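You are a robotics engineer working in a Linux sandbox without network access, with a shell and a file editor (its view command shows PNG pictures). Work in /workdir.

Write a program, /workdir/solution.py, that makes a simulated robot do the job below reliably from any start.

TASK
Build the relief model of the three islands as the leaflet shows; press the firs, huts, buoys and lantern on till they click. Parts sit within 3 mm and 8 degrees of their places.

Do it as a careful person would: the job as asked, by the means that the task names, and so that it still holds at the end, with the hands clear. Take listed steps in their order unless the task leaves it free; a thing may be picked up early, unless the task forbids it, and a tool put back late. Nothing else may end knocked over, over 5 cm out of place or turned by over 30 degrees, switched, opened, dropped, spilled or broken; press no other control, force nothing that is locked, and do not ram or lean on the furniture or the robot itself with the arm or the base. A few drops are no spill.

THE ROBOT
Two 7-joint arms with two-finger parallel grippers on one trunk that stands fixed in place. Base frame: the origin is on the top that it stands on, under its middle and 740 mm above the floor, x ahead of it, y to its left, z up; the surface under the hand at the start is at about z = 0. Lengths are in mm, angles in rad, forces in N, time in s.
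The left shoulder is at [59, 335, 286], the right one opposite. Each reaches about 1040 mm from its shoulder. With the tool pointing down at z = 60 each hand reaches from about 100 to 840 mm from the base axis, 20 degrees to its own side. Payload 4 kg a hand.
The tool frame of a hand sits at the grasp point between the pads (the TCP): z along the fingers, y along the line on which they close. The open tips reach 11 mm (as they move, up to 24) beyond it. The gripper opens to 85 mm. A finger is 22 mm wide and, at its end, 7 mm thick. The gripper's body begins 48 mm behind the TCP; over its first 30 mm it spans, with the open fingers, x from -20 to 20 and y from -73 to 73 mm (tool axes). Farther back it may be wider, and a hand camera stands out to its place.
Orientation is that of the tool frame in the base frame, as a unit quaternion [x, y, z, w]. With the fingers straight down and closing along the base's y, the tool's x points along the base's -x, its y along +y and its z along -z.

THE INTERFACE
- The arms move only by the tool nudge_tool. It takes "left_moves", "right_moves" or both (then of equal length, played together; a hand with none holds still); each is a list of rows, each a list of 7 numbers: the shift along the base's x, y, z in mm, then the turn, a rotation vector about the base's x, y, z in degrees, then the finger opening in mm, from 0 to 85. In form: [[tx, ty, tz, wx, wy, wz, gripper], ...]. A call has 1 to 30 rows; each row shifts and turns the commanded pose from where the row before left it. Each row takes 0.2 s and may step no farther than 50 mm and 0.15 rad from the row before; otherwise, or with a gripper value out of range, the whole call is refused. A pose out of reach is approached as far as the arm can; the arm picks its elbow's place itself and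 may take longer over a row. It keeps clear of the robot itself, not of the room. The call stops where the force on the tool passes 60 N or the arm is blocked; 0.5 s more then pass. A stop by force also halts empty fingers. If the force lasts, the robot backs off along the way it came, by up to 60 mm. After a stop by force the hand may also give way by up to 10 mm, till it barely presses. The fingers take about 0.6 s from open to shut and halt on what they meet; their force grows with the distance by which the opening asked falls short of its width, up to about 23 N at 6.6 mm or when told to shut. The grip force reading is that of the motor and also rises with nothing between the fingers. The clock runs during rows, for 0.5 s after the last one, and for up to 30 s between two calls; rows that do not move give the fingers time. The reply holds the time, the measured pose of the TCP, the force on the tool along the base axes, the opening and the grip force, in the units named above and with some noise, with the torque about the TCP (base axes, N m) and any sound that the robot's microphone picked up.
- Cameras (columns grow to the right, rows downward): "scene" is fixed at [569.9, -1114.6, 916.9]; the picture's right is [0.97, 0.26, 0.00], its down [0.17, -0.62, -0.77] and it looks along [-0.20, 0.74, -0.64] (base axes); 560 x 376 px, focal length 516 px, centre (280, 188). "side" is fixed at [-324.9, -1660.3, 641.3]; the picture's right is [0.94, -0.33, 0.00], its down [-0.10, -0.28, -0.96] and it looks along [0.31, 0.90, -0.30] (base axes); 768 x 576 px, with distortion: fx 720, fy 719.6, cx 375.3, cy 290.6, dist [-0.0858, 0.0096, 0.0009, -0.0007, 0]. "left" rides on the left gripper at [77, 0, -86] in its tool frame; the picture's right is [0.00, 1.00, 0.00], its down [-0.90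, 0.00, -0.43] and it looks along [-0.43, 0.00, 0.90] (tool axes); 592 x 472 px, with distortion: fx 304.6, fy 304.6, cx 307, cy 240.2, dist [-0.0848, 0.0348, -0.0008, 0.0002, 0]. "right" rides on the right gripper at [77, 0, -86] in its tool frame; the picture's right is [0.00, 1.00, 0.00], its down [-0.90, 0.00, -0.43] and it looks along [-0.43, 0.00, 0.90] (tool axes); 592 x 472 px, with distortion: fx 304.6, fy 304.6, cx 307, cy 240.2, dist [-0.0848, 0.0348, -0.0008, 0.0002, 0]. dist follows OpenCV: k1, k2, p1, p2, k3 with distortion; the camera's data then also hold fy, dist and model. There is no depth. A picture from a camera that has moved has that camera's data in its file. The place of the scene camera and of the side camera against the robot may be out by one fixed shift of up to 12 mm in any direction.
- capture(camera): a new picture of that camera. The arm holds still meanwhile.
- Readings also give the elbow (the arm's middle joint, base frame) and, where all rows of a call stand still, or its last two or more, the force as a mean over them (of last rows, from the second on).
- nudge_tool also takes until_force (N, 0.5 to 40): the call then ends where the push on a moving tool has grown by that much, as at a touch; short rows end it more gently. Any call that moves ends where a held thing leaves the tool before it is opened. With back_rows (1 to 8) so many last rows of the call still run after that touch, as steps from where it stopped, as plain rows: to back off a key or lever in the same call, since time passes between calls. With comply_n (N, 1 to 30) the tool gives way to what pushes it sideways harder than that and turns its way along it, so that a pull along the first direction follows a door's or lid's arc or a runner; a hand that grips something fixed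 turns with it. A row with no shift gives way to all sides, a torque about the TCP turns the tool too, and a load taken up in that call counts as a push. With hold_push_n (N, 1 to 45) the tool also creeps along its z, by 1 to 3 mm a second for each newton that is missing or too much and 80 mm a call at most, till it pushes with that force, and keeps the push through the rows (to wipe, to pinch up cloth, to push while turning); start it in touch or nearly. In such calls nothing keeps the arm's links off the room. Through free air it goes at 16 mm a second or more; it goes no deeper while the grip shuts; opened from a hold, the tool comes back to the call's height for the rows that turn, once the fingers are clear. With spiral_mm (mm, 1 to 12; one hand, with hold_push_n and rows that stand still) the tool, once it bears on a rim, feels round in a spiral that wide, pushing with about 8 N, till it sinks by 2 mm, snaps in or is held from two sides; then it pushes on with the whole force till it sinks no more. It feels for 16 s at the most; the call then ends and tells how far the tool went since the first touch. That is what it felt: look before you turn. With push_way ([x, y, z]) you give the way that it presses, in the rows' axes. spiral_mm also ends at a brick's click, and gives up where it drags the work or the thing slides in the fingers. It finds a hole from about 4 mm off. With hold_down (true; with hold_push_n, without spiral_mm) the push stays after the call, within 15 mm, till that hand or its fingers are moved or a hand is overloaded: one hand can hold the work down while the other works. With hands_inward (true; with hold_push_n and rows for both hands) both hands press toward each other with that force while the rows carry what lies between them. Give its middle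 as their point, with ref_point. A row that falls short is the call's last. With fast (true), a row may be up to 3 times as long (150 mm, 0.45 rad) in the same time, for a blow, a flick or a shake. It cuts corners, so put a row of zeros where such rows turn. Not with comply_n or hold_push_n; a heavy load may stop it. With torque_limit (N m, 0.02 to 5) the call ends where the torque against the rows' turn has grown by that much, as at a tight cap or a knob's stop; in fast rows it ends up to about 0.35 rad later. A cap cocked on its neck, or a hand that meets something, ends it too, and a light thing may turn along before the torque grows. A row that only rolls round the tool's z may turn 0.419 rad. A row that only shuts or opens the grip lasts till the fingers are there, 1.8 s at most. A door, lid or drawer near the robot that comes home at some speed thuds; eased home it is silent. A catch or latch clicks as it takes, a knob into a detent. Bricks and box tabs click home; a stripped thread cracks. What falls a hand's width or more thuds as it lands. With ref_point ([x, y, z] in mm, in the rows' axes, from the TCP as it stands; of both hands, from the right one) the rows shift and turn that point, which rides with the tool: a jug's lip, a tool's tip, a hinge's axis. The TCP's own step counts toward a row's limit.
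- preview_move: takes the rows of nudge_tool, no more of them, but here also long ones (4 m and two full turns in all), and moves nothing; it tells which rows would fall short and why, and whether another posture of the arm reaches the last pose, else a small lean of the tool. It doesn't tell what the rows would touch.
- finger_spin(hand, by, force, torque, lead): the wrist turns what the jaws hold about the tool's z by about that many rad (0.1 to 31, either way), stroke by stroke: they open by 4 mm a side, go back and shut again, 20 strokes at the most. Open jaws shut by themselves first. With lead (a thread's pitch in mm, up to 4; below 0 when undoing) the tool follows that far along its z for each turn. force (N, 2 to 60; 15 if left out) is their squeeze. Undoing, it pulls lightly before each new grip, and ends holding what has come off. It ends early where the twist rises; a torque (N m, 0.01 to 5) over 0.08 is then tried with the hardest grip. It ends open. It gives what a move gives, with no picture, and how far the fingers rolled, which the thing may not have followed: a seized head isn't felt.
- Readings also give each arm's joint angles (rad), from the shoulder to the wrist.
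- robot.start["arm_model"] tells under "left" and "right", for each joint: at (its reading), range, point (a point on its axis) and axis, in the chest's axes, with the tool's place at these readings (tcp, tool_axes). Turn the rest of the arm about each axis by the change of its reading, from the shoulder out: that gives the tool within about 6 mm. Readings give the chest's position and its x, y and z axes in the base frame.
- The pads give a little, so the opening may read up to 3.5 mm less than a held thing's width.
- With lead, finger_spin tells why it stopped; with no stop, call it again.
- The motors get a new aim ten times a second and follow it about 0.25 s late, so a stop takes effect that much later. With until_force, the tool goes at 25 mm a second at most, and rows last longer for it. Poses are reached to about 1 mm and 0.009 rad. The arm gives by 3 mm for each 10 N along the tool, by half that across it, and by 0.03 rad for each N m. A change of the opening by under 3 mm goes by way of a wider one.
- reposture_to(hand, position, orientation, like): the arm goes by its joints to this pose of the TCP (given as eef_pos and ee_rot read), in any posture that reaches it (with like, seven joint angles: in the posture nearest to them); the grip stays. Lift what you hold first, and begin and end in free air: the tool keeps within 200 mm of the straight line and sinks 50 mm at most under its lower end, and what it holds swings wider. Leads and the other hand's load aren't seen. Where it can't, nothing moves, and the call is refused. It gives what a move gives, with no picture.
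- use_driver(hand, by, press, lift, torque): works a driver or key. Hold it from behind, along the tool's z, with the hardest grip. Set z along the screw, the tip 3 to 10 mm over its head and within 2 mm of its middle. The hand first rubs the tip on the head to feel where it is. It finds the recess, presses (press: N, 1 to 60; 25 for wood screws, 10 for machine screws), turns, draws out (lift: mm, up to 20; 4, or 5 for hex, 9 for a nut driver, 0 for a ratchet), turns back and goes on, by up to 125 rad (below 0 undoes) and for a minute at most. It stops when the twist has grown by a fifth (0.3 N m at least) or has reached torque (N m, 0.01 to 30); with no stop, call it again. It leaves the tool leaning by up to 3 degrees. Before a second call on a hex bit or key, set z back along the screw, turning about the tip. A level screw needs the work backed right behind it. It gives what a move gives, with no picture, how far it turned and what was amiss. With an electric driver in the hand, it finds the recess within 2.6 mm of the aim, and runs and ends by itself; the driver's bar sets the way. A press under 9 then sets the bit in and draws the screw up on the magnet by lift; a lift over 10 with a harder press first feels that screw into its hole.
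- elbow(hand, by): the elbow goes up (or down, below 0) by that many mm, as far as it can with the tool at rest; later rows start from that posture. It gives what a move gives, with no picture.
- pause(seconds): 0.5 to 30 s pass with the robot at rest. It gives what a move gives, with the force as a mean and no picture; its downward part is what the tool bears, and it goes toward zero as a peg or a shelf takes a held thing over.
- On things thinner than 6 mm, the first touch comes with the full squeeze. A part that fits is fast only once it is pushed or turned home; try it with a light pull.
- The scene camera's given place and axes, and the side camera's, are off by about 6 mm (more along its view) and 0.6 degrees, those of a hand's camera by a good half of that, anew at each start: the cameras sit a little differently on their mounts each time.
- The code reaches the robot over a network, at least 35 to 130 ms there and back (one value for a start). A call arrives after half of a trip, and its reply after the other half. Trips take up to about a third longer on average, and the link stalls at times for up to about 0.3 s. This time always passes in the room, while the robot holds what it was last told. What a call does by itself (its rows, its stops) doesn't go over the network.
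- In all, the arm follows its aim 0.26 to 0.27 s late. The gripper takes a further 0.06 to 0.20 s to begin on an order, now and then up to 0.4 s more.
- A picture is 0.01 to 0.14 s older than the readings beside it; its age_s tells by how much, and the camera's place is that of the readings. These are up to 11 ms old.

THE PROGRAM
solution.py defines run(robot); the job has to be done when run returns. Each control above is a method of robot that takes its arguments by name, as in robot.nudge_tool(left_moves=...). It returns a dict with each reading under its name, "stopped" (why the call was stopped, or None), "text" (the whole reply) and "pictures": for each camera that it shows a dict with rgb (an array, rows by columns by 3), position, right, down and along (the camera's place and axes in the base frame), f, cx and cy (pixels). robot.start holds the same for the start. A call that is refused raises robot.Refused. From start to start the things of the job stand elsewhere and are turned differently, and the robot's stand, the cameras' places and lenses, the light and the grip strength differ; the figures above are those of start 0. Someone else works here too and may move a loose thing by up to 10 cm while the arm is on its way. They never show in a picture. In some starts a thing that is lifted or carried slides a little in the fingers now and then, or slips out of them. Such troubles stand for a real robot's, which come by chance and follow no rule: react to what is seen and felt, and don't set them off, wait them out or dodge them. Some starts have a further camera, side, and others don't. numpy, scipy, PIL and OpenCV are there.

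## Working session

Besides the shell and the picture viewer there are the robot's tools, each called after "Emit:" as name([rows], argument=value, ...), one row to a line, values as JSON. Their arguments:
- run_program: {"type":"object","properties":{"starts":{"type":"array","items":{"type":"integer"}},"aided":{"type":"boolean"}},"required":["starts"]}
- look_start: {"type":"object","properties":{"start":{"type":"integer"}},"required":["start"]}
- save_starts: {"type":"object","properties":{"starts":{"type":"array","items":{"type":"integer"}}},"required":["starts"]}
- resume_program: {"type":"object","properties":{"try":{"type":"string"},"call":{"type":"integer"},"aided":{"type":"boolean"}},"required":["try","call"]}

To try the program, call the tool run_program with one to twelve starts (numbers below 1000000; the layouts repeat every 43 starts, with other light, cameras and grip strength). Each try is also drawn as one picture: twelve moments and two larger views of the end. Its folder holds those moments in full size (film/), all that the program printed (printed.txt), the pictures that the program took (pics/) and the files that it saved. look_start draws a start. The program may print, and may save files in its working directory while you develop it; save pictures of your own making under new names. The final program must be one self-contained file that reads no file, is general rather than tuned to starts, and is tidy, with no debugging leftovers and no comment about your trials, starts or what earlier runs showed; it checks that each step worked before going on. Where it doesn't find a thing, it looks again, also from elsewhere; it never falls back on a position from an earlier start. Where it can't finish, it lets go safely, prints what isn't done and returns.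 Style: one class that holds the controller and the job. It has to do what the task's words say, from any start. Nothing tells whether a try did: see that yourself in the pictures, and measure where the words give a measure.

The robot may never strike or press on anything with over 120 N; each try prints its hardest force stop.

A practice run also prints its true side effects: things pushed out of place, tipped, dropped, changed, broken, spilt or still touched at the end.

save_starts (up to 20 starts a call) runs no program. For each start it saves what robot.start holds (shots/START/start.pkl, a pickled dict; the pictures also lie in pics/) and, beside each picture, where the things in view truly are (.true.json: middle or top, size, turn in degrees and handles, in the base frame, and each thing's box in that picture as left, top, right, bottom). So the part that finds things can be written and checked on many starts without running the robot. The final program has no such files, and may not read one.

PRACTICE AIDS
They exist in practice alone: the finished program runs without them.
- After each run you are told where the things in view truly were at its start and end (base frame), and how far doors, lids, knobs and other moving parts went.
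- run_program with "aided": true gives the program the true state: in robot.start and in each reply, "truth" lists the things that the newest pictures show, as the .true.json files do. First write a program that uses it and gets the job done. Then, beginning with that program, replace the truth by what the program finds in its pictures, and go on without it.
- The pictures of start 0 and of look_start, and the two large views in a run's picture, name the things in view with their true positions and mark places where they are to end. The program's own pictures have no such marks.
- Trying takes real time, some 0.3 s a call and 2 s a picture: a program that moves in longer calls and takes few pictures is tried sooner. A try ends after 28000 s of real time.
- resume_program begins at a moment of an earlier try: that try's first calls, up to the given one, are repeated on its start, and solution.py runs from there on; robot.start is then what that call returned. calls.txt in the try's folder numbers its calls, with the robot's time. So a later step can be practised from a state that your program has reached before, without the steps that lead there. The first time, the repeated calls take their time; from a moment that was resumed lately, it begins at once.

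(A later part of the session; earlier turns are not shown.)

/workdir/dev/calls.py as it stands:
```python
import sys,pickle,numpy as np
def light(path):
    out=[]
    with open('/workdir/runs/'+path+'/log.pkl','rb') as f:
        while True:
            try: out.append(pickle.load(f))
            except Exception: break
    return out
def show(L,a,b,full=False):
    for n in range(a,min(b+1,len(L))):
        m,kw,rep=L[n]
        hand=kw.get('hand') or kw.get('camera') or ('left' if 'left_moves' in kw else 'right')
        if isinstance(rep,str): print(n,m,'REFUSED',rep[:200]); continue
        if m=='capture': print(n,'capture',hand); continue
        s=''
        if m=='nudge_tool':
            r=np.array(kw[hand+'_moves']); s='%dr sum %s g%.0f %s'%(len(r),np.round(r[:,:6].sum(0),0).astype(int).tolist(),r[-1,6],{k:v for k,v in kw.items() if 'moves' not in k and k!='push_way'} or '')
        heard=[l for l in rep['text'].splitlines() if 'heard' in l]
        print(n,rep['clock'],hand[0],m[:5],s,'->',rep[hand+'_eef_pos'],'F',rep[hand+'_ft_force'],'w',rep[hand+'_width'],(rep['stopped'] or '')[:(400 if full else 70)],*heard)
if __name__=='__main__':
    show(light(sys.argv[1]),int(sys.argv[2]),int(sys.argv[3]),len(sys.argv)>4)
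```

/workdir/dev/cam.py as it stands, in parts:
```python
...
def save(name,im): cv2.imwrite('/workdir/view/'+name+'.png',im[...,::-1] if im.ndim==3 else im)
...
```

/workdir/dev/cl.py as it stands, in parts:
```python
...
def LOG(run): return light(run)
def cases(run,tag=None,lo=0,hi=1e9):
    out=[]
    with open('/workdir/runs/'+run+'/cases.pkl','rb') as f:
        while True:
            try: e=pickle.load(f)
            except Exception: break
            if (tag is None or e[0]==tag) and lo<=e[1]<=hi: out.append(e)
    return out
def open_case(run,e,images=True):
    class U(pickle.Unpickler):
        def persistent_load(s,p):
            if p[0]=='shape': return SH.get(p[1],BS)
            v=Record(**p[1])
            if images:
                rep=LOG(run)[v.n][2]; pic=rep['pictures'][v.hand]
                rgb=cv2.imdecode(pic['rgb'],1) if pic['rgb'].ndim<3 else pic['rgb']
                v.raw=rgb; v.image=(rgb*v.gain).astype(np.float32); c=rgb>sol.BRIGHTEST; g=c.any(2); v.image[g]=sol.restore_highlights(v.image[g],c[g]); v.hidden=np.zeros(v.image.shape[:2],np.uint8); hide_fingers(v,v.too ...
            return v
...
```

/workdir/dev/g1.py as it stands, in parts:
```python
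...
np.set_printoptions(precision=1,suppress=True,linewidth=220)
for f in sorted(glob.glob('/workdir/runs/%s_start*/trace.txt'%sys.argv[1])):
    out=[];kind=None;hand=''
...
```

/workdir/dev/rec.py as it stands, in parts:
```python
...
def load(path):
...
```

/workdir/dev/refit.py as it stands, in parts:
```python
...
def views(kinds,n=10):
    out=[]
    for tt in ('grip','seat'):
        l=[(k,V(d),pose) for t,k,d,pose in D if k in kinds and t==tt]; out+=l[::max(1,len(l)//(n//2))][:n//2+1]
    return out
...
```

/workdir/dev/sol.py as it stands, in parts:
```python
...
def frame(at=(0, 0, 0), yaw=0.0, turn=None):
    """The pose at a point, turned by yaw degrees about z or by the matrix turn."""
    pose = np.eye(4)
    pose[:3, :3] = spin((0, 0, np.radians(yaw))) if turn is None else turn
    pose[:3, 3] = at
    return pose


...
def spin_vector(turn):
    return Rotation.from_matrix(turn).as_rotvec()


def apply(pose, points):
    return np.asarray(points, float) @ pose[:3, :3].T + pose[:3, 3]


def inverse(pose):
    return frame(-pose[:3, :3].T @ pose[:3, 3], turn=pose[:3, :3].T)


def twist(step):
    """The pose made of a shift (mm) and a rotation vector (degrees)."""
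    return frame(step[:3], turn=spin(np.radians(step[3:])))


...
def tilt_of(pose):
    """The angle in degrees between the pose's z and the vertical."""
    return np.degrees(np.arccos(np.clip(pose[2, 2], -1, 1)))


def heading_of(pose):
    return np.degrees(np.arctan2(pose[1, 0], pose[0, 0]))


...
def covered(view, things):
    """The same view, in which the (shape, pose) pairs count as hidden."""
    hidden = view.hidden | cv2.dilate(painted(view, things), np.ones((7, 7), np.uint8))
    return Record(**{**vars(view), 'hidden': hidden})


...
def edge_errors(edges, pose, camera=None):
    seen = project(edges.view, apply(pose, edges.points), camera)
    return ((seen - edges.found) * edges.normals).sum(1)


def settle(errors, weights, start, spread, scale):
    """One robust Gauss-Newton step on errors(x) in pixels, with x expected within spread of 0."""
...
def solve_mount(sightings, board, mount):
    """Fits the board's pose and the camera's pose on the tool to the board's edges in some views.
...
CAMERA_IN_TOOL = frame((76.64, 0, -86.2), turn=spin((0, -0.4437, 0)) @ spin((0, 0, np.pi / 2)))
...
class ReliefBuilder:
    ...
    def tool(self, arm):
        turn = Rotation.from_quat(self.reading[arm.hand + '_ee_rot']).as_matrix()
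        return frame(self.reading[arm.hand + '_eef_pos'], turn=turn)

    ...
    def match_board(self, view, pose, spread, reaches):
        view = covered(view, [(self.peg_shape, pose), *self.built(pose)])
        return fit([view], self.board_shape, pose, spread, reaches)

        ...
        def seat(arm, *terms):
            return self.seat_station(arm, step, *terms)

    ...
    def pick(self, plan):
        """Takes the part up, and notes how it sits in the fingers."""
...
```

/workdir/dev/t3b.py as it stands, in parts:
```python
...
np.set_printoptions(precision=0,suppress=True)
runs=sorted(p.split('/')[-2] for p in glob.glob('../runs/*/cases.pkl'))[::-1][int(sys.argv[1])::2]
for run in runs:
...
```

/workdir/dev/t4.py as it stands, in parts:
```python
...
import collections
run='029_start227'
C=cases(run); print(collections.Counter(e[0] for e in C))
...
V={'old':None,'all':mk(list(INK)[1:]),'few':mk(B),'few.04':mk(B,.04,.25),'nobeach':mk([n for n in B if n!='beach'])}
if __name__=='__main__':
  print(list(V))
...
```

```bash
cd /workdir/dev; cat > t5.py <<'P'
from cl import *
def calib_views(run):
    C=cases(run,'stock'); out=[]
    for e in C[:4]:
        b,d=open_case(run,e); out.append(d.views[0])
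    a=[a for a in b.arms if a.hand==out[0].hand][0]
    return b,a,out
def show(m):
    m=inverse(CAMERA_IN_TOOL)@m; return np.r_[m[:3,3],np.degrees(spin_vector(m[:3,:3]))]
if __name__=='__main__':
    run=sys.argv[1]
    b,a,V=calib_views(run); L=LOG(run)
    print('ages',[L[v.n][2]['pictures'][v.hand]['age_s'] for v in V],V[0].focal,V[0].centre,V[0].lens)
    mount,board=a.mount,b.board; m0=mount
    for it in range(3):
        E=[]
        for v in V:
            v.pose=v.tool@mount
            m=b.match_board(v,board,(5,5,4,.6,.6,2),(10,6,4,2.5,2)); E.append(m.edges)
            f=b.match_board(v,board,(4,4,.01,.01,.01,2),(8,4,2.5,2))
            print('  ',round(m.score,2),round(m.share,2),(m.pose-board)[:3,3],round(tilt_of(m.pose),2),round(heading_of(m.pose)-heading_of(board),2),'flat',round(f.score,2),(f.pose-board)[:2,3],'err',np.median(np.abs(edge_errors(m.edges,board))).round(2),np.median(np.abs(edge_errors(m.edges,m.pose))).round(2))
        board,mount,err=solve_mount(E,board,mount)
        print(show(mount),round(err,2),'at pads',apply(mount@inverse(m0),(0,0,18))-(0,0,18))
    save('a',np.hstack([np.clip(v.image,0,255).astype(np.uint8) for v in V])[:330])
P
python3 t5.py 032_start5007; python3 t5.py 030_start282 | tail -5;  python3 t5.py 032_start5007 >/dev/null
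```

```text
ages [0.03, 0.048, 0.041, 0.034] [304.6 304.6] [307.  240.2] [-0.08  0.03 -0.    0.    0.  ]
   0.96 0.93 [ 0.34  0.16 -0.39] 0.31 -0.01 flat 0.95 [0.28 0.17] err 0.2 0.13
   0.94 0.92 [-0.07 -0.13  0.18] 0.52 -0.03 flat 0.92 [-0.02 -0.06] err 0.26 0.19
   0.95 0.89 [ 0.03 -0.08  0.05] 0.28 0.01 flat 0.95 [ 0.07 -0.05] err 0.2 0.16
   0.92 0.89 [-0.16  0.02  0.17] 0.32 0.01 flat 0.92 [-0.27 -0.04] err 0.29 0.22
[ 1.82  7.81 -3.05  0.12 -0.75  1.07] 0.28 at pads [-0.04 -0.21 -0.02]
   0.95 0.93 [ 0.38  0.17 -0.37] 0.28 -0.01 flat 0.95 [0.32 0.17] err 0.19 0.13
   0.94 0.92 [-0.09 -0.12  0.2 ] 0.51 -0.04 flat 0.92 [-0.06 -0.06] err 0.26 0.19
   0.95 0.89 [ 0.01 -0.06  0.07] 0.29 0.0 flat 0.95 [ 0.05 -0.04] err 0.19 0.16
   0.92 0.89 [-0.16  0.02  0.19] 0.3 0.01 flat 0.92 [-0.24 -0.03] err 0.28 0.22
[ 1.89  7.84 -3.04  0.12 -0.79  1.17] 0.28 at pads [-0.06 -0.26 -0.02]
   0.95 0.93 [ 0.38  0.17 -0.37] 0.28 -0.01 flat 0.95 [0.33 0.17] err 0.19 0.13
   0.94 0.92 [-0.09 -0.13  0.2 ] 0.51 -0.04 flat 0.92 [-0.08 -0.06] err 0.26 0.19
   0.95 0.89 [ 0.02 -0.05  0.07] 0.3 0.0 flat 0.95 [ 0.06 -0.03] err 0.19 0.16
   0.92 0.89 [-0.16  0.02  0.19] 0.3 0.01 flat 0.92 [-0.23 -0.03] err 0.28 0.22
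[ 1.91  7.85 -3.04  0.12 -0.8   1.21] 0.27 at pads [-0.07 -0.28 -0.02]
   0.94 0.9 [ 0.12 -0.08 -0.05] 0.31 0.03 flat 0.94 [0.12 0.01] err 0.2 0.17
   0.94 0.85 [ 0.01 -0.21  0.04] 0.06 -0.01 flat 0.95 [ 0.01 -0.19] err 0.2 0.18
   0.94 0.93 [-0.03  0.05  0.01] 0.34 0.01 flat 0.94 [-0.07  0.07] err 0.21 0.18
   0.94 0.78 [-0.03  0.24  0.31] 0.3 -0.0 flat 0.91 [-0.01  0.19] err 0.23 0.21
[-2.25  5.9  -5.72  0.15 -0.61  1.29] 0.23 at pads [ 0.02 -0.38 -0.02]
```

View /workdir/view/a.png

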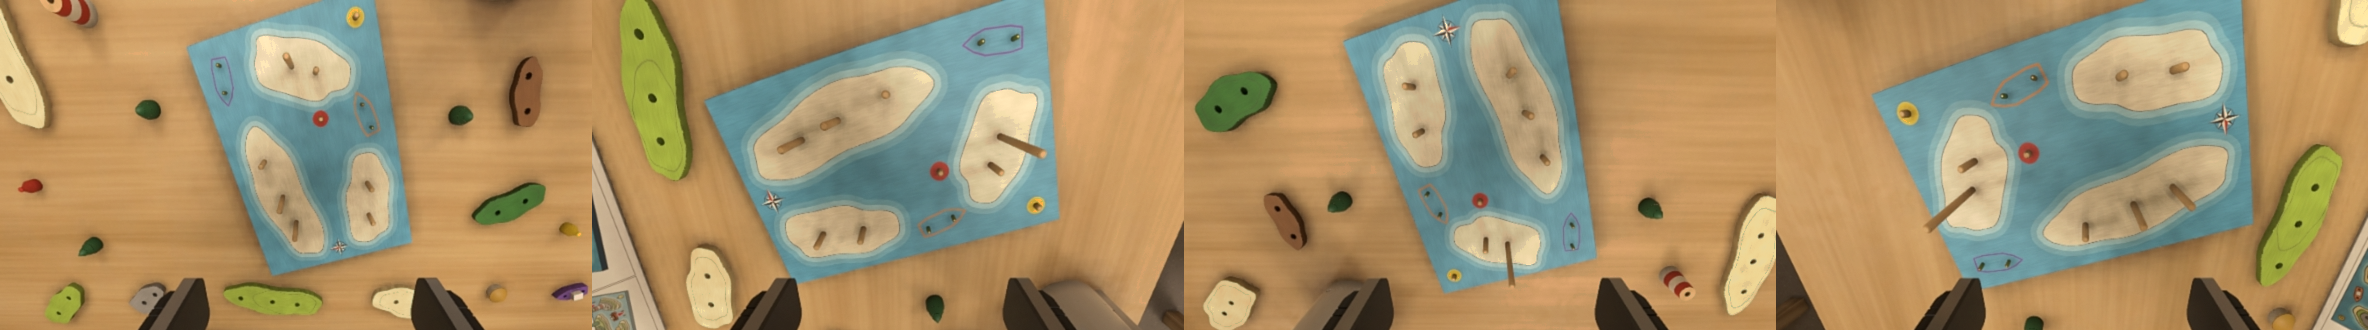

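```bash
cd /workdir/dev; cat > t6.py <<'P'
from t5 import *
from scipy.optimize import least_squares
def gather(run,more=True):
    b,a,V=calib_views(run)
    g=cases(run,'grip')[0]
    S=[]
    for e in cases(run,'stock',0,g[1])+[g]:
        bb,d=open_case(run,e); v=d.views[0]
        if v.hand!=a.hand: continue
        if e[0]=='grip':
            aa=[x for x in bb.arms if x.hand==a.hand][0]; v=covered(v,[(aa.load.shape,v.tool@aa.load.pose)])
        m=b.match_board(v,b.board,(5,5,4,.6,.6,2),(10,6,4,2.5,2))
        if m.score>.6 and m.share>.15: S.append(m.edges); m.edges.tag=e[0]
    return b,a,S
def solve(b,a,S,free):
    f0=S[0].view.focal.copy(); c0=S[0].view.centre.copy(); l0=S[0].view.lens.copy()
    idx=list(range(9))+free
    def full(x):
        p=np.zeros(17); p[idx]=x; return p
    def errs(x):
        p=full(x); board=frame(b.board[:3,3])@twist((p[0],p[1],p[9],p[10],p[11],p[2]))@frame(yaw=heading_of(b.board)); m=a.mount@twist(p[3:9]); out=[]
        for e in S:
            e.view.focal=f0*(1+p[12]/100); e.view.centre=c0+p[13:15]; e.view.lens=l0+(p[15]/100,0,0,0,0)
            out.append(edge_errors(e,board,e.view.tool@m)*np.sqrt(e.weights))
            e.view.focal,e.view.centre,e.view.lens=f0,c0,l0
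        return out
    r=least_squares(lambda x:np.r_[np.concatenate(errs(x)),x*.01],np.zeros(len(idx)),loss='cauchy',f_scale=.5,diff_step=None)
    p=full(r.x); m=a.mount@twist(p[3:9])
    return m,p,r.cost,[np.median(np.abs(e)) for e in errs(r.x)]
if __name__=='__main__':
  for run in sys.argv[1:]:
    b,a,S=gather(run); print(run,len(S),show(a.mount))
    for nm,free in (('none',[]),('tilt',[10,11]),('tilt+z',[9,10,11]),('intr',[12,13,14,15]),('all',[9,10,11,12,13,14,15])):
        m,p,c,e=solve(b,a,S,free)
        print('  ',nm.ljust(7),show(m),p[free],'cost',round(c),'pads',apply(m@inverse(a.mount),(0,0,18))-(0,0,18), 'at70',apply(m@inverse(a.mount),(0,0,70))-(0,0,70))
P
python3 t6.py 032_start5007 030_start282 030_start279 030_start281
```

```text
032_start5007 9 [ 1.68  7.74 -3.05  0.11 -0.64  0.75]
   none    [-0.59  6.75 -3.23 -0.07 -0.   -0.01] [] cost 324 pads [ 0.61 -0.6   0.05] at70 [ 0.45 -0.37  0.05]
   tilt    [-0.6   6.69 -3.24 -0.08  0.   -0.01] [-0.06 -0.06] cost 323 pads [ 0.65 -0.61  0.05] at70 [ 0.48 -0.38  0.05]
   tilt+z  [ -0.6   15.33 -21.33  -0.07   0.    -0.02] [20.02 -0.07 -0.05] cost 323 pads [  0.62  -0.59 -19.99] at70 [  0.45  -0.37 -19.99]
   intr    [ 0.02  6.96 -4.84 -0.32  0.04 -0.  ] [ 0.46  0.83  1.57 -0.13] cost 316 pads [ 0.63  0.1  -1.81] at70 [ 0.24  0.36 -1.82]
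   all     [  0.04  16.1  -24.28  -0.37   0.05  -0.01] [21.43 -0.07 -0.09  0.49  0.9   1.72 -0.2 ] cost 314 pads [  0.63   0.15 -23.35] at70 [  0.2    0.42 -23.35]
030_start282 11 [-2.24  5.93 -5.7   0.15 -0.51  0.91]
   none    [-2.75  5.53 -5.09  0.11 -0.17  0.14] [] cost 276 pads [0.06 0.51 0.66] at70 [0.02 0.49 0.66]
   tilt    [-2.79  5.38 -5.1   0.08 -0.17  0.15] [ 0.04 -0.16] cost 272 pads [0.15 0.49 0.69] at70 [0.09 0.47 0.69]
   tilt+z  [-2.79  5.6  -5.35  0.1  -0.17  0.15] [ 0.31  0.04 -0.18] cost 272 pads [0.09 0.49 0.38] at70 [0.04 0.47 0.38]
   intr    [-2.63  5.55 -5.31  0.22 -0.15  0.15] [ 0.06  0.28 -0.56  0.1 ] cost 271 pads [0.35 0.69 0.59] at70 [0.41 0.69 0.59]
   all     [-2.54  5.65 -5.44  0.27 -0.11  0.16] [ 0.38  0.03 -0.28  0.03  0.63 -0.93  0.12] cost 264 pads [0.42 0.87 0.51] at70 [0.53 0.9  0.51]
030_start279 11 [ 0.46  3.42  6.43  0.24 -0.   -0.12]
   none    [ 0.69  3.36  6.64  0.23 -0.1   0.09] [] cost 214 pads [-0.06 -0.06  0.21] at70 [-0.06 -0.06  0.21]
   tilt    [ 0.69  3.27  6.64  0.21 -0.1   0.09] [ 0.09 -0.05] cost 210 pads [ 0.   -0.06  0.22] at70 [-0.02 -0.06  0.22]
   tilt+z  [ 0.69  3.06  7.06  0.21 -0.1   0.09] [-0.47  0.1  -0.03] cost 210 pads [ 0.01 -0.06  0.7 ] at70 [-0.01 -0.06  0.7 ]
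   intr    [ 0.58  3.26  6.43  0.25 -0.26  0.1 ] [ 0.06 -1.   -0.22  0.17] cost 209 pads [ 0.17 -0.5   0.09] at70 [ 0.18 -0.63  0.09]
   all     [ 0.65  2.91  6.72  0.26 -0.25  0.1 ] [-0.38  0.1  -0.03  0.07 -0.84 -0.46  0.2 ] cost 205 pads [ 0.38 -0.41  0.51] at70 [ 0.4  -0.53  0.51]
030_start281 9 [ 1.84 -1.28  3.97 -0.21  0.28 -0.64]
   none    [ 2.3  -1.84  3.88 -0.31  0.05 -0.05] [] cost 153 pads [ 0.4  -0.29  0.02] at70 [ 0.31 -0.25  0.02]
   tilt    [ 2.28 -1.88  3.9  -0.32  0.05 -0.04] [ 0.08 -0.15] cost 147 pads [ 0.41 -0.31  0.05] at70 [ 0.31 -0.26  0.05]
   tilt+z  [ 2.28 -0.22  0.37 -0.32  0.06 -0.04] [ 3.9   0.09 -0.15] cost 147 pads [ 0.42 -0.31 -3.86] at70 [ 0.31 -0.26 -3.86]
   intr    [ 2.16 -1.86  3.73 -0.39  0.09 -0.05] [ 0.13  0.07  0.42 -0.27] cost 147 pads [ 0.34 -0.34 -0.21] at70 [ 0.18 -0.27 -0.21]
   all     [ 2.18  0.85 -2.05 -0.38  0.12 -0.04] [ 6.51  0.06 -0.13  0.09  0.29  0.23 -0.25] cost 144 pads [ 0.4  -0.26 -6.57] at70 [ 0.25 -0.15 -6.57]
```

```bash
cd /workdir/dev; cat > t7.py <<'P'
from t6 import *
def groups(run):
    b,a,S=gather(run); G=[(b.board,S)]; cur=None
    for e in cases(run):
        if e[0] not in('seen','grip'): continue
        bb,d=open_case(run,e); v=d.views[0]
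        if v.hand!=a.hand: cur=None; continue
        if e[0]=='seen':
            st=bb.steps[d.step]; v=covered(v,[(SH[st.kind],bb.board@st.seat)])
        else:
            if cur is None: continue
            aa=[x for x in bb.arms if x.hand==a.hand][0]; v=covered(v,[(aa.load.shape,v.tool@aa.load.pose)])
        m=bb.match_board(v,bb.board,(5,5,4,.6,.6,2),(10,6,4,2.5,2))
        if m.score<.6: cur=None; continue
        if e[0]=='seen': cur=m.edges
        else: G.append((bb.board,[cur,m.edges])); cur=None
    return b,a,G
def solve2(a,G,free):
    v0=G[0][1][0].view; f0,c0,l0=v0.focal.copy(),v0.centre.copy(),v0.lens.copy()
    idx=list(range(6))+free; n=len(idx)
    def errs(x,gs=None):
        p=np.zeros(12); p[idx]=x[:n]; m=a.mount@twist(p[:6]); out=[]
        for k,(bd,S) in enumerate(G):
            q=x[n+3*k:n+3*k+3]; board=frame(bd[:3,3])@twist((q[0],q[1],0,p[10],p[11],q[2]))@frame(yaw=heading_of(bd))
            for e in S:
                e.view.focal=f0*(1+p[6]/100); e.view.centre=c0+p[7:9]; e.view.lens=l0+(p[9]/100,0,0,0,0)
                out.append((edge_errors(e,board,e.view.tool@m)*np.sqrt(e.weights)))
                e.view.focal,e.view.centre,e.view.lens=f0,c0,l0
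        return out
    r=least_squares(lambda x:np.r_[np.concatenate(errs(x)),x*.01],np.zeros(n+3*len(G)),loss='cauchy',f_scale=.5,max_nfev=12)
    p=np.zeros(12); p[idx]=r.x[:n]
    return a.mount@twist(p[:6]),p,r.cost
if __name__=='__main__':
  import re
  for run in sys.argv[1:]:
    b,a,G=groups(run); print(run,len(G),show(a.mount))
    t=open('../runs/'+run+'/trace.txt').read()
    g=np.array([[float(x) for x in m.split()] for m in re.findall(r'plan '+a.hand+r' seat.*\n.*pick.*\n +grip \S+ \[(.*?)\]',t)]); print('   grip offs',np.median(g,0))
    for nm,free in (('none',[]),('tilt',[10,11]),('intr',[6,7,8,9])):
        m,p,c=solve2(a,G,free)
        print('  ',nm.ljust(7),show(m),p[free],'cost',round(c),'pads',apply(m@inverse(a.mount),(0,0,18))-(0,0,18), 'at70',apply(m@inverse(a.mount),(0,0,70))-(0,0,70))
P
export OMP_NUM_THREADS=1; python3 t7.py 032_start5007 030_start282 > /tmp/a.txt & python3 t7.py 030_start279 030_start281 > /tmp/b.txt; wait; cat /tmp/a.txt /tmp/b.txt
```

```text
032_start5007 21 [ 1.68  7.74 -3.05  0.11 -0.64  0.75]
   grip offs [-2.2  1.1  0. ]
   none    [-1.12  6.15 -3.42 -0.19  0.02  0.07] [] cost 819 pads [ 0.99 -1.11 -0.02] at70 [ 0.71 -0.83 -0.03]
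   tilt    [-1.13  6.08 -3.41 -0.21  0.02  0.07] [-0.09  0.03] cost 812 pads [ 1.02 -1.11 -0.01] at70 [ 0.73 -0.84 -0.01]
   intr    [-1.38  6.14 -3.41 -0.14 -0.05  0.05] [ 0.04 -0.83 -0.34 -0.01] cost 802 pads [ 1.11 -1.53  0.06] at70 [ 0.89 -1.33  0.06]
030_start282 15 [-2.24  5.93 -5.7   0.15 -0.51  0.91]
   grip offs [-1.3  0.2 -0.1]
   none    [-3.36  5.29 -5.46  0.05 -0.11  0.18] [] cost 630 pads [0.32 0.03 0.35] at70 [0.22 0.08 0.35]
   tilt    [-3.41  5.23 -5.46  0.04 -0.1   0.18] [ 0.06 -0.14] cost 616 pads [0.35 0.   0.37] at70 [0.25 0.05 0.37]
   intr    [-3.68  5.29 -5.69  0.08 -0.22  0.17] [ 0.08 -1.01 -0.15  0.08] cost 605 pads [ 0.48 -0.52  0.19] at70 [ 0.41 -0.57  0.19]
030_start279 19 [ 0.46  3.42  6.43  0.24 -0.   -0.12]
   grip offs [-0.3  0.3 -0.1]
   none    [ 0.59  3.22  6.5   0.2  -0.1   0.1 ] [] cost 634 pads [ 0.09 -0.16  0.11] at70 [ 0.06 -0.15  0.11]
   tilt    [ 0.59  3.2   6.51  0.2  -0.1   0.1 ] [ 0.05 -0.09] cost 625 pads [ 0.1  -0.15  0.12] at70 [ 0.07 -0.14  0.12]
   intr    [ 0.44  3.17  6.44  0.24 -0.18  0.11] [ 0.06 -0.66 -0.27  0.02] cost 620 pads [ 0.23 -0.49  0.11] at70 [ 0.23 -0.54  0.11]
030_start281 16 [ 1.84 -1.28  3.97 -0.21  0.28 -0.64]
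   grip offs [-0.45  0.    0.  ]
   none    [ 2.52 -1.57  3.93 -0.27  0.01 -0.05] [] cost 490 pads [ 0.21 -0.17  0.01] at70 [ 0.15 -0.16  0.01]
   tilt    [ 2.53 -1.6   3.97 -0.28  0.   -0.05] [ 0.07 -0.12] cost 475 pads [ 0.21 -0.16  0.05] at70 [ 0.15 -0.16  0.05]
   intr    [ 2.31 -1.54  3.9  -0.26 -0.09 -0.04] [ 0.04 -0.78 -0.02 -0.01] cost 475 pads [ 0.21 -0.58 -0.03] at70 [ 0.16 -0.65 -0.03]
```

```bash
cd /workdir/dev; cat > t8.py <<'P'
from t7 import *
import glob
def sm(S,board,mount,spread):
    def poses(x): return board@twist((x[0],x[1],0,x[9],x[10],x[2])),mount@twist(x[3:9])
    def errors(x):
        p,c=poses(x); return np.concatenate([edge_errors(e,p,e.view.tool@c) for e in S])
    w=np.concatenate([e.weights for e in S]); x=np.zeros(11)
    for s in (10,4,1.5,.7,.7): x=settle(errors,w,x,np.array(spread,float),s)
    return poses(x)[1],x[9:]
runs=sorted(p.split('/')[-2] for p in glob.glob('../runs/*/log.pkl') if p.split('/')[-2]>='027' and '028' not in p and '029_start227' not in p)[::-1][int(sys.argv[1])::2]
out={}
for run in runs:
    try:
        b,a,G=groups(run); ref=solve2(a,G,[10,11])[0]
    except Exception as x: print(run,x); continue
    S=[e for e in G[0][1] if e.tag=='stock']; R={}
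    for nm,s,sp in (('now',S[:4],[20,20,5,3,3,3,.5,.5,.5,1e-3,1e-3]),('tilt',S[:4],[20,20,5,3,3,3,.5,.5,.5,.5,.5]),('tiltprior',S[:4],[20,20,5,5,5,5,.2,.2,.2,.5,.5]),('survey',S,[20,20,5,5,5,5,.2,.2,.2,.5,.5])):
        m,t=sm(s,b.board,CAMERA_IN_TOOL,sp); D=m@inverse(ref)
        R[nm]=np.r_[apply(D,(0,0,18))[:2],apply(D,(0,0,80))[:2],heading_of(D),t]
    out[run]=(R,show(ref))
    print(run,show(ref)[3:],*[f'{k} {np.hypot(*v[:2]):.2f}/{np.hypot(*(v[:2]-v[2:4])):.2f}/{v[4]:.1f}' for k,v in R.items()],R['tilt'][5:],flush=True)
P
export OMP_NUM_THREADS=1; (timeout 570 python3 t8.py 0 > /tmp/a.txt 2>&1 & timeout 570 python3 t8.py 1 > /tmp/b.txt 2>&1; wait); cat /tmp/a.txt /tmp/b.txt
```

```text
032_start5011 [ 0.1  -0.07 -0.04] now 0.25/0.11/-0.2 tilt 0.19/0.09/-0.2 tiltprior 0.22/0.09/-0.1 survey 0.23/0.06/-0.0 [0.13 0.2 ]
032_start5002 [-0.25  0.19  0.05] now 0.24/0.05/-0.0 tilt 0.25/0.05/0.0 tiltprior 0.28/0.06/0.0 survey 0.14/0.03/0.0 [0.11 0.16]
030_start284 [-0.12  0.06  0.15] now 0.47/0.15/0.1 tilt 0.48/0.15/0.0 tiltprior 0.51/0.15/-0.0 survey 0.29/0.07/0.0 [0.04 0.05]
030_start282 [ 0.04 -0.1   0.18] now 0.31/0.12/0.9 tilt 0.29/0.12/0.9 tiltprior 0.58/0.19/0.3 survey 0.39/0.09/-0.0 [0.09 0.14]
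030_start280 [-0.25  0.18 -0.01] now 0.21/0.07/-0.6 tilt 0.21/0.07/-0.6 tiltprior 0.13/0.06/-0.1 survey 0.19/0.04/-0.0 [0.02 0.02]
030_start278 [ 0.25 -0.    0.02] now 0.21/0.06/0.2 tilt 0.24/0.06/0.2 tiltprior 0.34/0.08/0.1 survey 0.45/0.08/0.0 [0.12 0.02]
029_start234 [-0.16  0.27 -0.32] now 0.13/0.03/0.4 tilt 0.16/0.02/0.4 tiltprior 0.14/0.02/0.4 survey 0.19/0.05/0.0 [0.12 0.04]
029_start232 [0.09 0.01 0.16] now 0.20/0.05/-0.0 tilt 0.22/0.06/-0.0 tiltprior 0.26/0.07/-0.1 survey 0.03/0.03/0.0 [0.01 0.09]
029_start230 [-0.46  0.01  0.1 ] now 0.30/0.08/-0.2 tilt 0.30/0.08/-0.2 tiltprior 0.30/0.09/-0.1 survey 0.12/0.04/-0.0 [0.01 0.02]
029_start228 [-0.11  0.1   0.02] now 0.31/0.11/-0.1 tilt 0.36/0.12/-0.0 tiltprior 0.35/0.12/-0.0 survey 0.15/0.05/0.0 [0.2  0.03]
029_start225 [-0.18 -0.02  0.09] now 0.43/0.11/-0.6 tilt 0.45/0.11/-0.6 tiltprior 0.43/0.13/-0.4 survey 0.08/0.03/-0.0 [0.11 0.05]
029_start223 [-0.08  0.12 -0.  ] now 0.14/0.06/-0.2 tilt 0.14/0.06/-0.1 tiltprior 0.13/0.05/-0.1 survey 0.09/0.02/-0.0 [0.09 0.08]
027_start221 [-0.17  0.25  0.28] now 0.40/0.06/-0.7 tilt 0.40/0.06/-0.7 tiltprior 0.19/0.02/-0.4 survey 0.37/0.09/-0.0 [ 0.05 -0.03]
027_start219 [ 0.05 -0.33  0.1 ] now 0.30/0.07/-0.5 tilt 0.33/0.08/-0.4 tiltprior 0.27/0.08/-0.3 survey 0.15/0.02/0.0 [0.14 0.07]
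027_start217 [-0.05  0.12 -0.07] now 0.42/0.12/0.2 tilt 0.34/0.10/0.2 tiltprior 0.32/0.09/0.1 survey 0.03/0.01/-0.0 [0.15 0.11]
027_start215 [-0.53  0.18 -0.24] now 0.06/0.07/0.6 tilt 0.08/0.07/0.7 tiltprior 0.23/0.11/0.4 survey 0.13/0.01/-0.0 [0.14 0.02]
027_start213 [-0.03 -0.14  0.18] now 0.41/0.12/-0.4 tilt 0.44/0.13/-0.4 tiltprior 0.42/0.13/-0.3 survey 0.30/0.09/-0.0 [0.09 0.12]
027_start211 [ 0.18 -0.03 -0.12] now 0.22/0.03/-0.2 tilt 0.19/0.02/-0.2 tiltprior 0.16/0.03/0.0 survey 0.08/0.01/-0.0 [0.08 0.03]
032_start5007 [-0.21  0.02  0.07] now 1.46/0.46/0.9 tilt 1.45/0.45/0.9 tiltprior 1.61/0.47/0.3 survey 1.01/0.28/-0.1 [ 0.14 -0.09]
030_start285 [ 0.06  0.14 -0.58] now 0.22/0.09/0.1 tilt 0.21/0.09/0.1 tiltprior 0.32/0.12/0.4 survey 0.46/0.11/0.0 [0. 0.]
030_start283 [ 0.07  0.18 -0.12] now 0.46/0.08/0.3 tilt 0.47/0.08/0.3 tiltprior 0.40/0.07/0.2 survey 0.54/0.14/-0.0 [0.07 0.02]
030_start281 [-0.28  0.   -0.05] now 0.27/0.07/-0.7 tilt 0.28/0.07/-0.6 tiltprior 0.31/0.09/-0.1 survey 0.28/0.08/-0.0 [0.06 0.14]
030_start279 [ 0.2 -0.1  0.1] now 0.19/0.04/-0.3 tilt 0.21/0.04/-0.3 tiltprior 0.14/0.03/-0.2 survey 0.21/0.04/-0.0 [0.05 0.12]
030_start227 [-0.15  0.37 -0.01] now 0.53/0.12/0.4 tilt 0.53/0.12/0.4 tiltprior 0.39/0.08/0.2 survey 0.17/0.06/-0.0 [0.04 0.03]
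029_start233 [0.05 0.33 0.07] now 1.61/0.49/-0.4 tilt 1.61/0.48/-0.4 tiltprior 1.45/0.45/-0.1 survey 0.52/0.08/0.0 [-0.02  0.16]
029_start231 [ 0.06 -0.11 -0.35] now 0.21/0.10/0.2 tilt 0.19/0.09/0.1 tiltprior 0.23/0.10/0.2 survey 0.11/0.03/-0.0 [0.12 0.12]
029_start229 [-0.37  0.25 -0.14] now 0.39/0.07/0.3 tilt 0.39/0.07/0.3 tiltprior 0.41/0.07/0.2 survey 0.29/0.06/0.0 [0.07 0.08]
029_start226 [0.09 0.21 0.26] now 0.33/0.08/0.5 tilt 0.35/0.08/0.6 tiltprior 0.18/0.05/0.3 survey 0.17/0.04/-0.0 [0.21 0.08]
029_start224 [0.32 0.16 0.21] now 0.55/0.15/-0.3 tilt 0.52/0.14/-0.2 tiltprior 0.54/0.15/-0.2 survey 0.29/0.06/0.0 [0.15 0.04]
027_start222 [-0.23 -0.07  0.14] now 0.28/0.07/0.3 tilt 0.26/0.06/0.2 tiltprior 0.12/0.03/0.0 survey 0.52/0.14/-0.0 [0.08 0.09]
027_start220 [-0.1  -0.1   0.02] now 0.26/0.05/0.3 tilt 0.21/0.03/0.3 tiltprior 0.21/0.04/0.1 survey 0.25/0.06/-0.0 [0.11 0.15]
027_start218 [ 0.14  0.33 -0.15] now 0.39/0.09/0.0 tilt 0.36/0.08/0.1 tiltprior 0.34/0.08/0.2 survey 0.22/0.04/0.0 [0.19 0.11]
027_start216 [-0.27 -0.14  0.05] now 0.23/0.07/-0.1 tilt 0.16/0.05/-0.1 tiltprior 0.19/0.06/-0.1 survey 0.20/0.06/-0.0 [-0.05  0.13]
027_start214 [ 0.3   0.1  -0.05] now 0.51/0.11/-0.3 tilt 0.52/0.11/-0.3 tiltprior 0.37/0.10/-0.0 survey 0.30/0.07/-0.0 [0.06 0.07]
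027_start212 [-0.1   0.    0.28] now 0.09/0.02/-0.2 tilt 0.14/0.04/-0.2 tiltprior 0.17/0.04/-0.2 survey 0.04/0.01/0.0 [0.22 0.08]
```

```bash
cd /workdir/dev; cat > t9.py <<'P'
from t7 import *
for run in sys.argv[1:]:
    b,a,G=groups(run); ref=solve2(a,G,[])[0]; L=LOG(run); print(run)
    for e in G[0][1]:
        v=e.view; v.pose=v.tool@ref
        f=fit([v],BS,b.board,(4,4,.01,.01,.01,2),(8,4,2.5,2)); r=L[v.n][2]; p=r['pictures'][v.hand]
        ax=np.array([p['right'],p['down'],p['along']]).T
        cam=frame(p['position'],turn=Rotation.from_matrix(ax).as_matrix())@inverse(CAMERA_IN_TOOL)
        T=frame(r[v.hand+'_eef_pos'],turn=Rotation.from_quat(r[v.hand+'_ee_rot']).as_matrix())
        print(v.n,(f.pose-b.board)[:2,3],round(heading_of(f.pose)-heading_of(b.board),2),'bias',(cam-T)[:3,3],np.degrees(spin_vector(cam[:3,:3]@T[:3,:3].T)),'q',np.array(r[v.hand+'_joint angles']),p['age_s'],np.array(r[v.hand+'_eef_pos'])-L[v.n-1][2][v.hand+'_eef_pos'])
P
export OMP_NUM_THREADS=1; python3 t9.py 032_start5007 > /tmp/a.txt & python3 t9.py 029_start233 > /tmp/b.txt; wait; cat /tmp/a.txt /tmp/b.txt
```

```text
032_start5007
029_start233Traceback (most recent call last):
  File "/workdir/dev/t9.py", line 9, in <module>
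    T=frame(r[v.hand+'_eef_pos'],turn=Rotation.from_quat(r[v.hand+'_ee_rot']).as_matrix())
            ~^^^^^^^^^^^^^^^^^^^
KeyError: 'right_eef_pos'
Traceback (most recent call last):
  File "/workdir/dev/t9.py", line 9, in <module>
    T=frame(r[v.hand+'_eef_pos'],turn=Rotation.from_quat(r[v.hand+'_ee_rot']).as_matrix())
            ~^^^^^^^^^^^^^^^^^^^
KeyError: 'right_eef_pos'
```

```bash
cd /workdir/dev; sed -i "s/p=r\['pictures'\]\[v.hand\]/p=r['pictures'][v.hand]; r=L[v.n-1][2]/; s/,np.array(r\[v.hand+'_eef_pos'\])-L\[v.n-1\]\[2\]\[v.hand+'_eef_pos'\]//" t9.py; export OMP_NUM_THREADS=1; python3 t9.py 032_start5007 > /tmp/a.txt & python3 t9.py 029_start233 > /tmp/b.txt; wait; cat /tmp/a.txt /tmp/b.txt
```

```text
032_start5007
6 [0.66 0.26] 0.9 bias [-2.37  0.05 -0.12] [-0.02  0.06 -0.05] q [-0.55 -0.03  0.19  1.99  0.01  1.18 -2.41] 0.03
8 [ 0.34 -0.09] 0.85 bias [-0.51 -2.03 -0.18] [ 0.01  0.07 -0.02] q [-0.52  0.02  0.19  2.24 -0.    0.89 -0.87] 0.048
10 [-0.34  0.01] 0.89 bias [1.22 0.08 0.21] [-0.02  0.16 -0.01] q [-0.55 -0.02  0.24  2.13  0.01  1.04  0.79] 0.041
12 [-0.74  0.06] 0.91 bias [-0.95  1.91  0.05] [-0.12  0.1   0.02] q [-0.74  0.14  0.06  2.18 -0.01  0.82  2.38] 0.034
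18 [-1.39 -0.72] 0.92 bias [-2.01  1.3   0.08] [-0.01  0.09 -0.04] q [-0.44  0.33 -0.02  1.49  0.01  1.32  2.52] 0.016
20 [-1.3  -0.64] 0.85 bias [-2.53  0.69  0.14] [-0.04 -0.03 -0.07] q [ 0.3   0.29 -0.04  1.55  0.02  1.3   2.27] 0.022
22 [-1.32 -0.22] 0.94 bias [-2.51 -1.08 -0.61] [0.   0.1  0.01] q [ 1.04 -0.36  0.01  2.17  0.    1.33  2.63] 0.028
26 [-0.61 -0.78] 0.95 bias [0.1  1.61 0.23] [-0.05  0.14 -0.02] q [-1.32 -0.28  0.03  2.12  0.01  1.3   2.39] 0.02
35 [-1.32 -0.22] 0.86 bias [0.97 0.9  0.04] [-0.04  0.14 -0.04] q [-0.9   0.37 -0.21  2.15  0.13  0.64  0.99] 0.04
029_start233
4 [1.03 0.01] -0.34 bias [-1.26  0.23  0.31] [ 0.07 -0.16  0.05] q [-0.81  0.25  0.01  1.68  0.    1.22 -2.32] 0.056
6 [0.13 0.04] -0.34 bias [ 0.25 -1.27  0.15] [0.1  0.01 0.  ] q [-0.8   0.3  -0.    1.87  0.    0.97 -0.78] 0.054
8 [-0.1   0.15] -0.31 bias [ 1.53 -0.09  0.38] [0.01 0.01 0.04] q [-0.84  0.28  0.    1.76  0.    1.1   0.84] 0.041
10 [-0.55  0.14] -0.35 bias [0.53 0.86 0.32] [-0.11 -0.01  0.03] q [-0.86  0.4  -0.02  1.8   0.01  0.94  2.4 ] 0.025
16 [-0.92 -0.18] -0.33 bias [-0.14  0.41  0.34] [ 0.01 -0.03 -0.06] q [-0.64  0.45 -0.02  1.31  0.01  1.38  2.71] 0.029
18 [-0.57 -0.49] -0.41 bias [-0.32  0.06  0.55] [ 0.08 -0.06  0.08] q [ 0.05  0.24 -0.02  1.61  0.01  1.29  2.54] 0.041
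20 [-0.09 -0.44] -0.44 bias [-0.66 -0.49  0.57] [-0.01 -0.01  0.04] q [ 0.32 -0.12 -0.03  2.08 -0.    1.44  2.8 ] 0.026
23 [ 0.05 -0.26] -0.32 bias [1.46 0.61 0.32] [-0.02  0.1   0.05] q [-1.06 -0.02  0.37  1.92  0.01  1.24  2.48] 0.036
34 [-0.73  0.14] -0.37 bias [ 1.43 -1.09  0.12] [ 0.12 -0.01  0.14] q [-1.48  0.53  0.03  1.4  -0.01  1.21  0.46] 0.047
43 [-1.44 -0.53] -0.38 bias [ 0.29 -1.48  0.29] [0.06 0.01 0.08] q [-0.44  0.49  0.31  1.93 -0.21  0.75 -0.54] 0.025
```

```bash
cd /workdir/dev; cat > t10.py <<'P'
from cl import *
import glob
runs=sorted(p.split('/')[-2] for p in glob.glob('../runs/*/log.pkl') if p.split('/')[-2]>='029' and '029_start227' not in p)[::-1][int(sys.argv[1])::2]
for run in runs:
    L=LOG(run)
    for hand in('right','left'):
        A=[];B=[];W=[];last=None
        for m,kw,r in L:
            if isinstance(r,str): continue
            if hand+'_eef_pos' in r: last=r
            if hand in r.get('pictures',{}):
                p=r['pictures'][hand]; ax=np.array([p['right'],p['down'],p['along']]).T
                cam=frame(p['position'],turn=Rotation.from_matrix(ax).as_matrix())@inverse(CAMERA_IN_TOOL)
                T=frame(last[hand+'_eef_pos'],turn=Rotation.from_quat(last[hand+'_ee_rot']).as_matrix())
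                A.append(np.c_[np.eye(3),cam[:3,:3]]); B.append((cam-T)[:3,3]); W.append(np.degrees(spin_vector(T[:3,:3].T@cam[:3,:3])))
        if len(A)<12: continue
        A=np.vstack(A);B=np.concatenate(B); x=np.linalg.solve(A.T@A+.01*np.eye(6),A.T@B); res=(B-A@x).reshape(-1,3)
        print(run[4:],hand[0],len(W),'base',x[:3],'tool',x[3:],'res',res.std(0),'max',np.abs(res).max().round(1),'rot',np.mean(W,0))
P
export OMP_NUM_THREADS=1; python3 t10.py 0 > /tmp/a.txt & python3 t10.py 1 > /tmp/b.txt; wait; cat /tmp/a.txt /tmp/b.txt; grep -n "CAMERA_IN_TOOL =" -A2 ../src/e_arm.py
```

```text
start5011 r 74 base [0.82 0.24 1.08] tool [ 0.06  0.01 -0.06] res [0.16 0.15 0.21] max 0.8 rot [ 0.02 -0.04 -0.03]
start5002 r 77 base [0.41 0.56 0.98] tool [ 0.08 -0.04  0.05] res [0.15 0.18 0.2 ] max 0.6 rot [ 0.02 -0.06  0.04]
start5002 l 20 base [-0.47 -0.01  0.46] tool [ 0.06 -0.1  -0.19] res [0.1  0.14 0.21] max 0.5 rot [ 0.02 -0.06  0.06]
start284 r 73 base [-0.09 -0.55  0.77] tool [ 0.08  0.15 -0.07] res [0.23 0.18 0.21] max 1.1 rot [-0.02 -0.07 -0.07]
start284 l 19 base [0.1  0.24 0.25] tool [ 0.09  0.18 -0.37] res [0.17 0.12 0.18] max 0.4 rot [-0.02 -0.06 -0.06]
start282 r 69 base [0.49 0.22 0.84] tool [ 0.93 -0.09  0.45] res [0.2  0.15 0.2 ] max 0.8 rot [ 0.01 -0.05  0.03]
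start282 l 14 base [-0.33 -0.05 -0.2 ] tool [ 0.07 -0.09 -0.81] res [0.12 0.16 0.22] max 0.4 rot [ 0.   -0.07  0.06]
start280 r 29 base [-0.16  0.56  0.85] tool [0.06 0.05 0.04] res [0.15 0.15 0.25] max 0.6 rot [ 0.01 -0.06  0.01]
start280 l 49 base [-0.16 -0.43  0.56] tool [ 0.01  0.01 -0.06] res [0.16 0.19 0.22] max 0.7 rot [-0.02 -0.07 -0.02]
start278 r 64 base [-0.68 -0.25  1.49] tool [ 0.11 -0.08  0.33] res [0.2  0.17 0.18] max 0.5 rot [ 0.01 -0.06  0.06]
start278 l 15 base [ 0.49 -0.06  0.95] tool [ 0.17 -0.12  0.18] res [0.11 0.17 0.15] max 0.4 rot [-0.03 -0.03  0.07]
start234 r 107 base [ 0.08 -0.59  0.9 ] tool [ 0.07 -0.06  0.01] res [0.18 0.18 0.19] max 0.6 rot [ 0.01 -0.06  0.04]
start232 r 65 base [-0.79  0.11  1.09] tool [ 0.09 -0.06 -0.04] res [0.17 0.15 0.18] max 0.6 rot [-0.   -0.06  0.04]
start232 l 31 base [ 0.43 -0.12  0.58] tool [ 0.09  0.01 -0.18] res [0.16 0.21 0.22] max 0.7 rot [ 0.   -0.06  0.02]
start230 r 116 base [-0.53  0.08  0.77] tool [0.07 0.1  0.03] res [0.18 0.18 0.2 ] max 0.7 rot [-0.02 -0.07 -0.06]
start228 r 71 base [-0.49  0.21  1.02] tool [ 0.1   0.03 -0.02] res [0.16 0.16 0.22] max 0.5 rot [-0.02 -0.07 -0.02]
start228 l 28 base [ 0.56 -0.2   0.21] tool [ 0.08  0.05 -0.43] res [0.16 0.16 0.2 ] max 0.5 rot [ 0.   -0.05  0.  ]
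start225 r 372 base [-0.6   0.18  1.  ] tool [ 0.06 -0.03 -0.01] res [0.17 0.16 0.17] max 0.8 rot [-0.   -0.06  0.01]
start225 l 18 base [ 0.37 -0.21  0.42] tool [ 0.14 -0.03 -0.23] res [0.2  0.18 0.2 ] max 0.4 rot [ 0.   -0.05  0.02]
start223 r 120 base [-0.13 -0.57  0.89] tool [ 0.1  -0.01 -0.09] res [0.17 0.16 0.17] max 0.5 rot [ 0.01 -0.07  0.02]
start223 l 32 base [0.13 0.37 0.6 ] tool [ 0.03 -0.04 -0.08] res [0.13 0.13 0.15] max 0.3 rot [ 0.   -0.07  0.02]
start5007 r 107 base [-0.69 -0.    0.8 ] tool [ 2.01 -0.06  0.82] res [0.16 0.16 0.19] max 0.6 rot [ 0.   -0.07  0.04]
start285 r 52 base [ 0.78 -0.13  1.03] tool [ 0.08 -0.14 -0.17] res [0.15 0.22 0.18] max 0.8 rot [ 0.02 -0.06  0.1 ]
start285 l 26 base [-0.42  0.2   0.94] tool [ 0.11 -0.11  0.12] res [0.19 0.17 0.21] max 0.5 rot [-0.   -0.06  0.12]
start283 r 53 base [ 0.7  -0.14  0.99] tool [ 0.07 -0.03 -0.05] res [0.19 0.21 0.19] max 0.6 rot [-0.01 -0.08  0.05]
start283 l 25 base [-0.39  0.18  0.53] tool [ 0.04 -0.11 -0.16] res [0.23 0.17 0.19] max 0.6 rot [-0.01 -0.06  0.06]
start281 r 66 base [0.63 0.16 1.09] tool [0.08 0.01 0.05] res [0.18 0.17 0.21] max 0.6 rot [ 0.01 -0.06 -0.01]
start279 r 68 base [ 0.51 -0.04  0.7 ] tool [ 0.08  0.06 -0.04] res [0.14 0.15 0.17] max 0.5 rot [-0.   -0.07 -0.03]
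start227 r 79 base [ 0.66 -0.24  0.98] tool [ 0.05 -0.03 -0.16] res [0.18 0.18 0.21] max 0.7 rot [ 0.   -0.06  0.02]
start233 r 106 base [ 0.4  -0.34  0.83] tool [1.13 0.09 0.47] res [0.2  0.2  0.23] max 0.7 rot [-0.   -0.07 -0.05]
start231 r 35 base [-0.56  0.04  1.05] tool [ 0.02 -0.01 -0.01] res [0.16 0.18 0.19] max 0.6 rot [-0.01 -0.04  0.02]
start231 l 69 base [ 0.52 -0.08  0.55] tool [ 0.05 -0.06 -0.18] res [0.17 0.14 0.23] max 0.9 rot [-0.   -0.06  0.05]
start229 r 90 base [0.47 0.33 0.92] tool [ 0.04 -0.04 -0.01] res [0.17 0.16 0.17] max 0.5 rot [-0.   -0.06  0.01]
start229 l 25 base [-0.41 -0.18  0.52] tool [ 0.48 -0.    0.09] res [0.13 0.16 0.21] max 0.5 rot [ 0.   -0.06  0.03]
start226 r 17 base [ 0.35 -0.45  0.95] tool [0.09 0.1  0.04] res [0.12 0.17 0.17] max 0.5 rot [ 0.02 -0.04 -0.01]
start226 l 63 base [-0.01  0.35  0.55] tool [ 0.04  0.02 -0.06] res [0.17 0.19 0.15] max 0.7 rot [-0.   -0.05 -0.01]
start224 r 63 base [-0.28  0.21  0.69] tool [0.07 0.14 0.01] res [0.17 0.16 0.2 ] max 0.5 rot [ 0.   -0.06 -0.11]
start224 l 62 base [ 0.27 -0.26  0.61] tool [0.05 0.18 0.14] res [0.17 0.19 0.23] max 0.5 rot [-0.   -0.05 -0.11]
7:CAMERA_IN_TOOL = frame((76.64, 0, -86.2), turn=spin((0, -0.4437, 0)) @ spin((0, 0, np.pi / 2)))
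8-
9-
```

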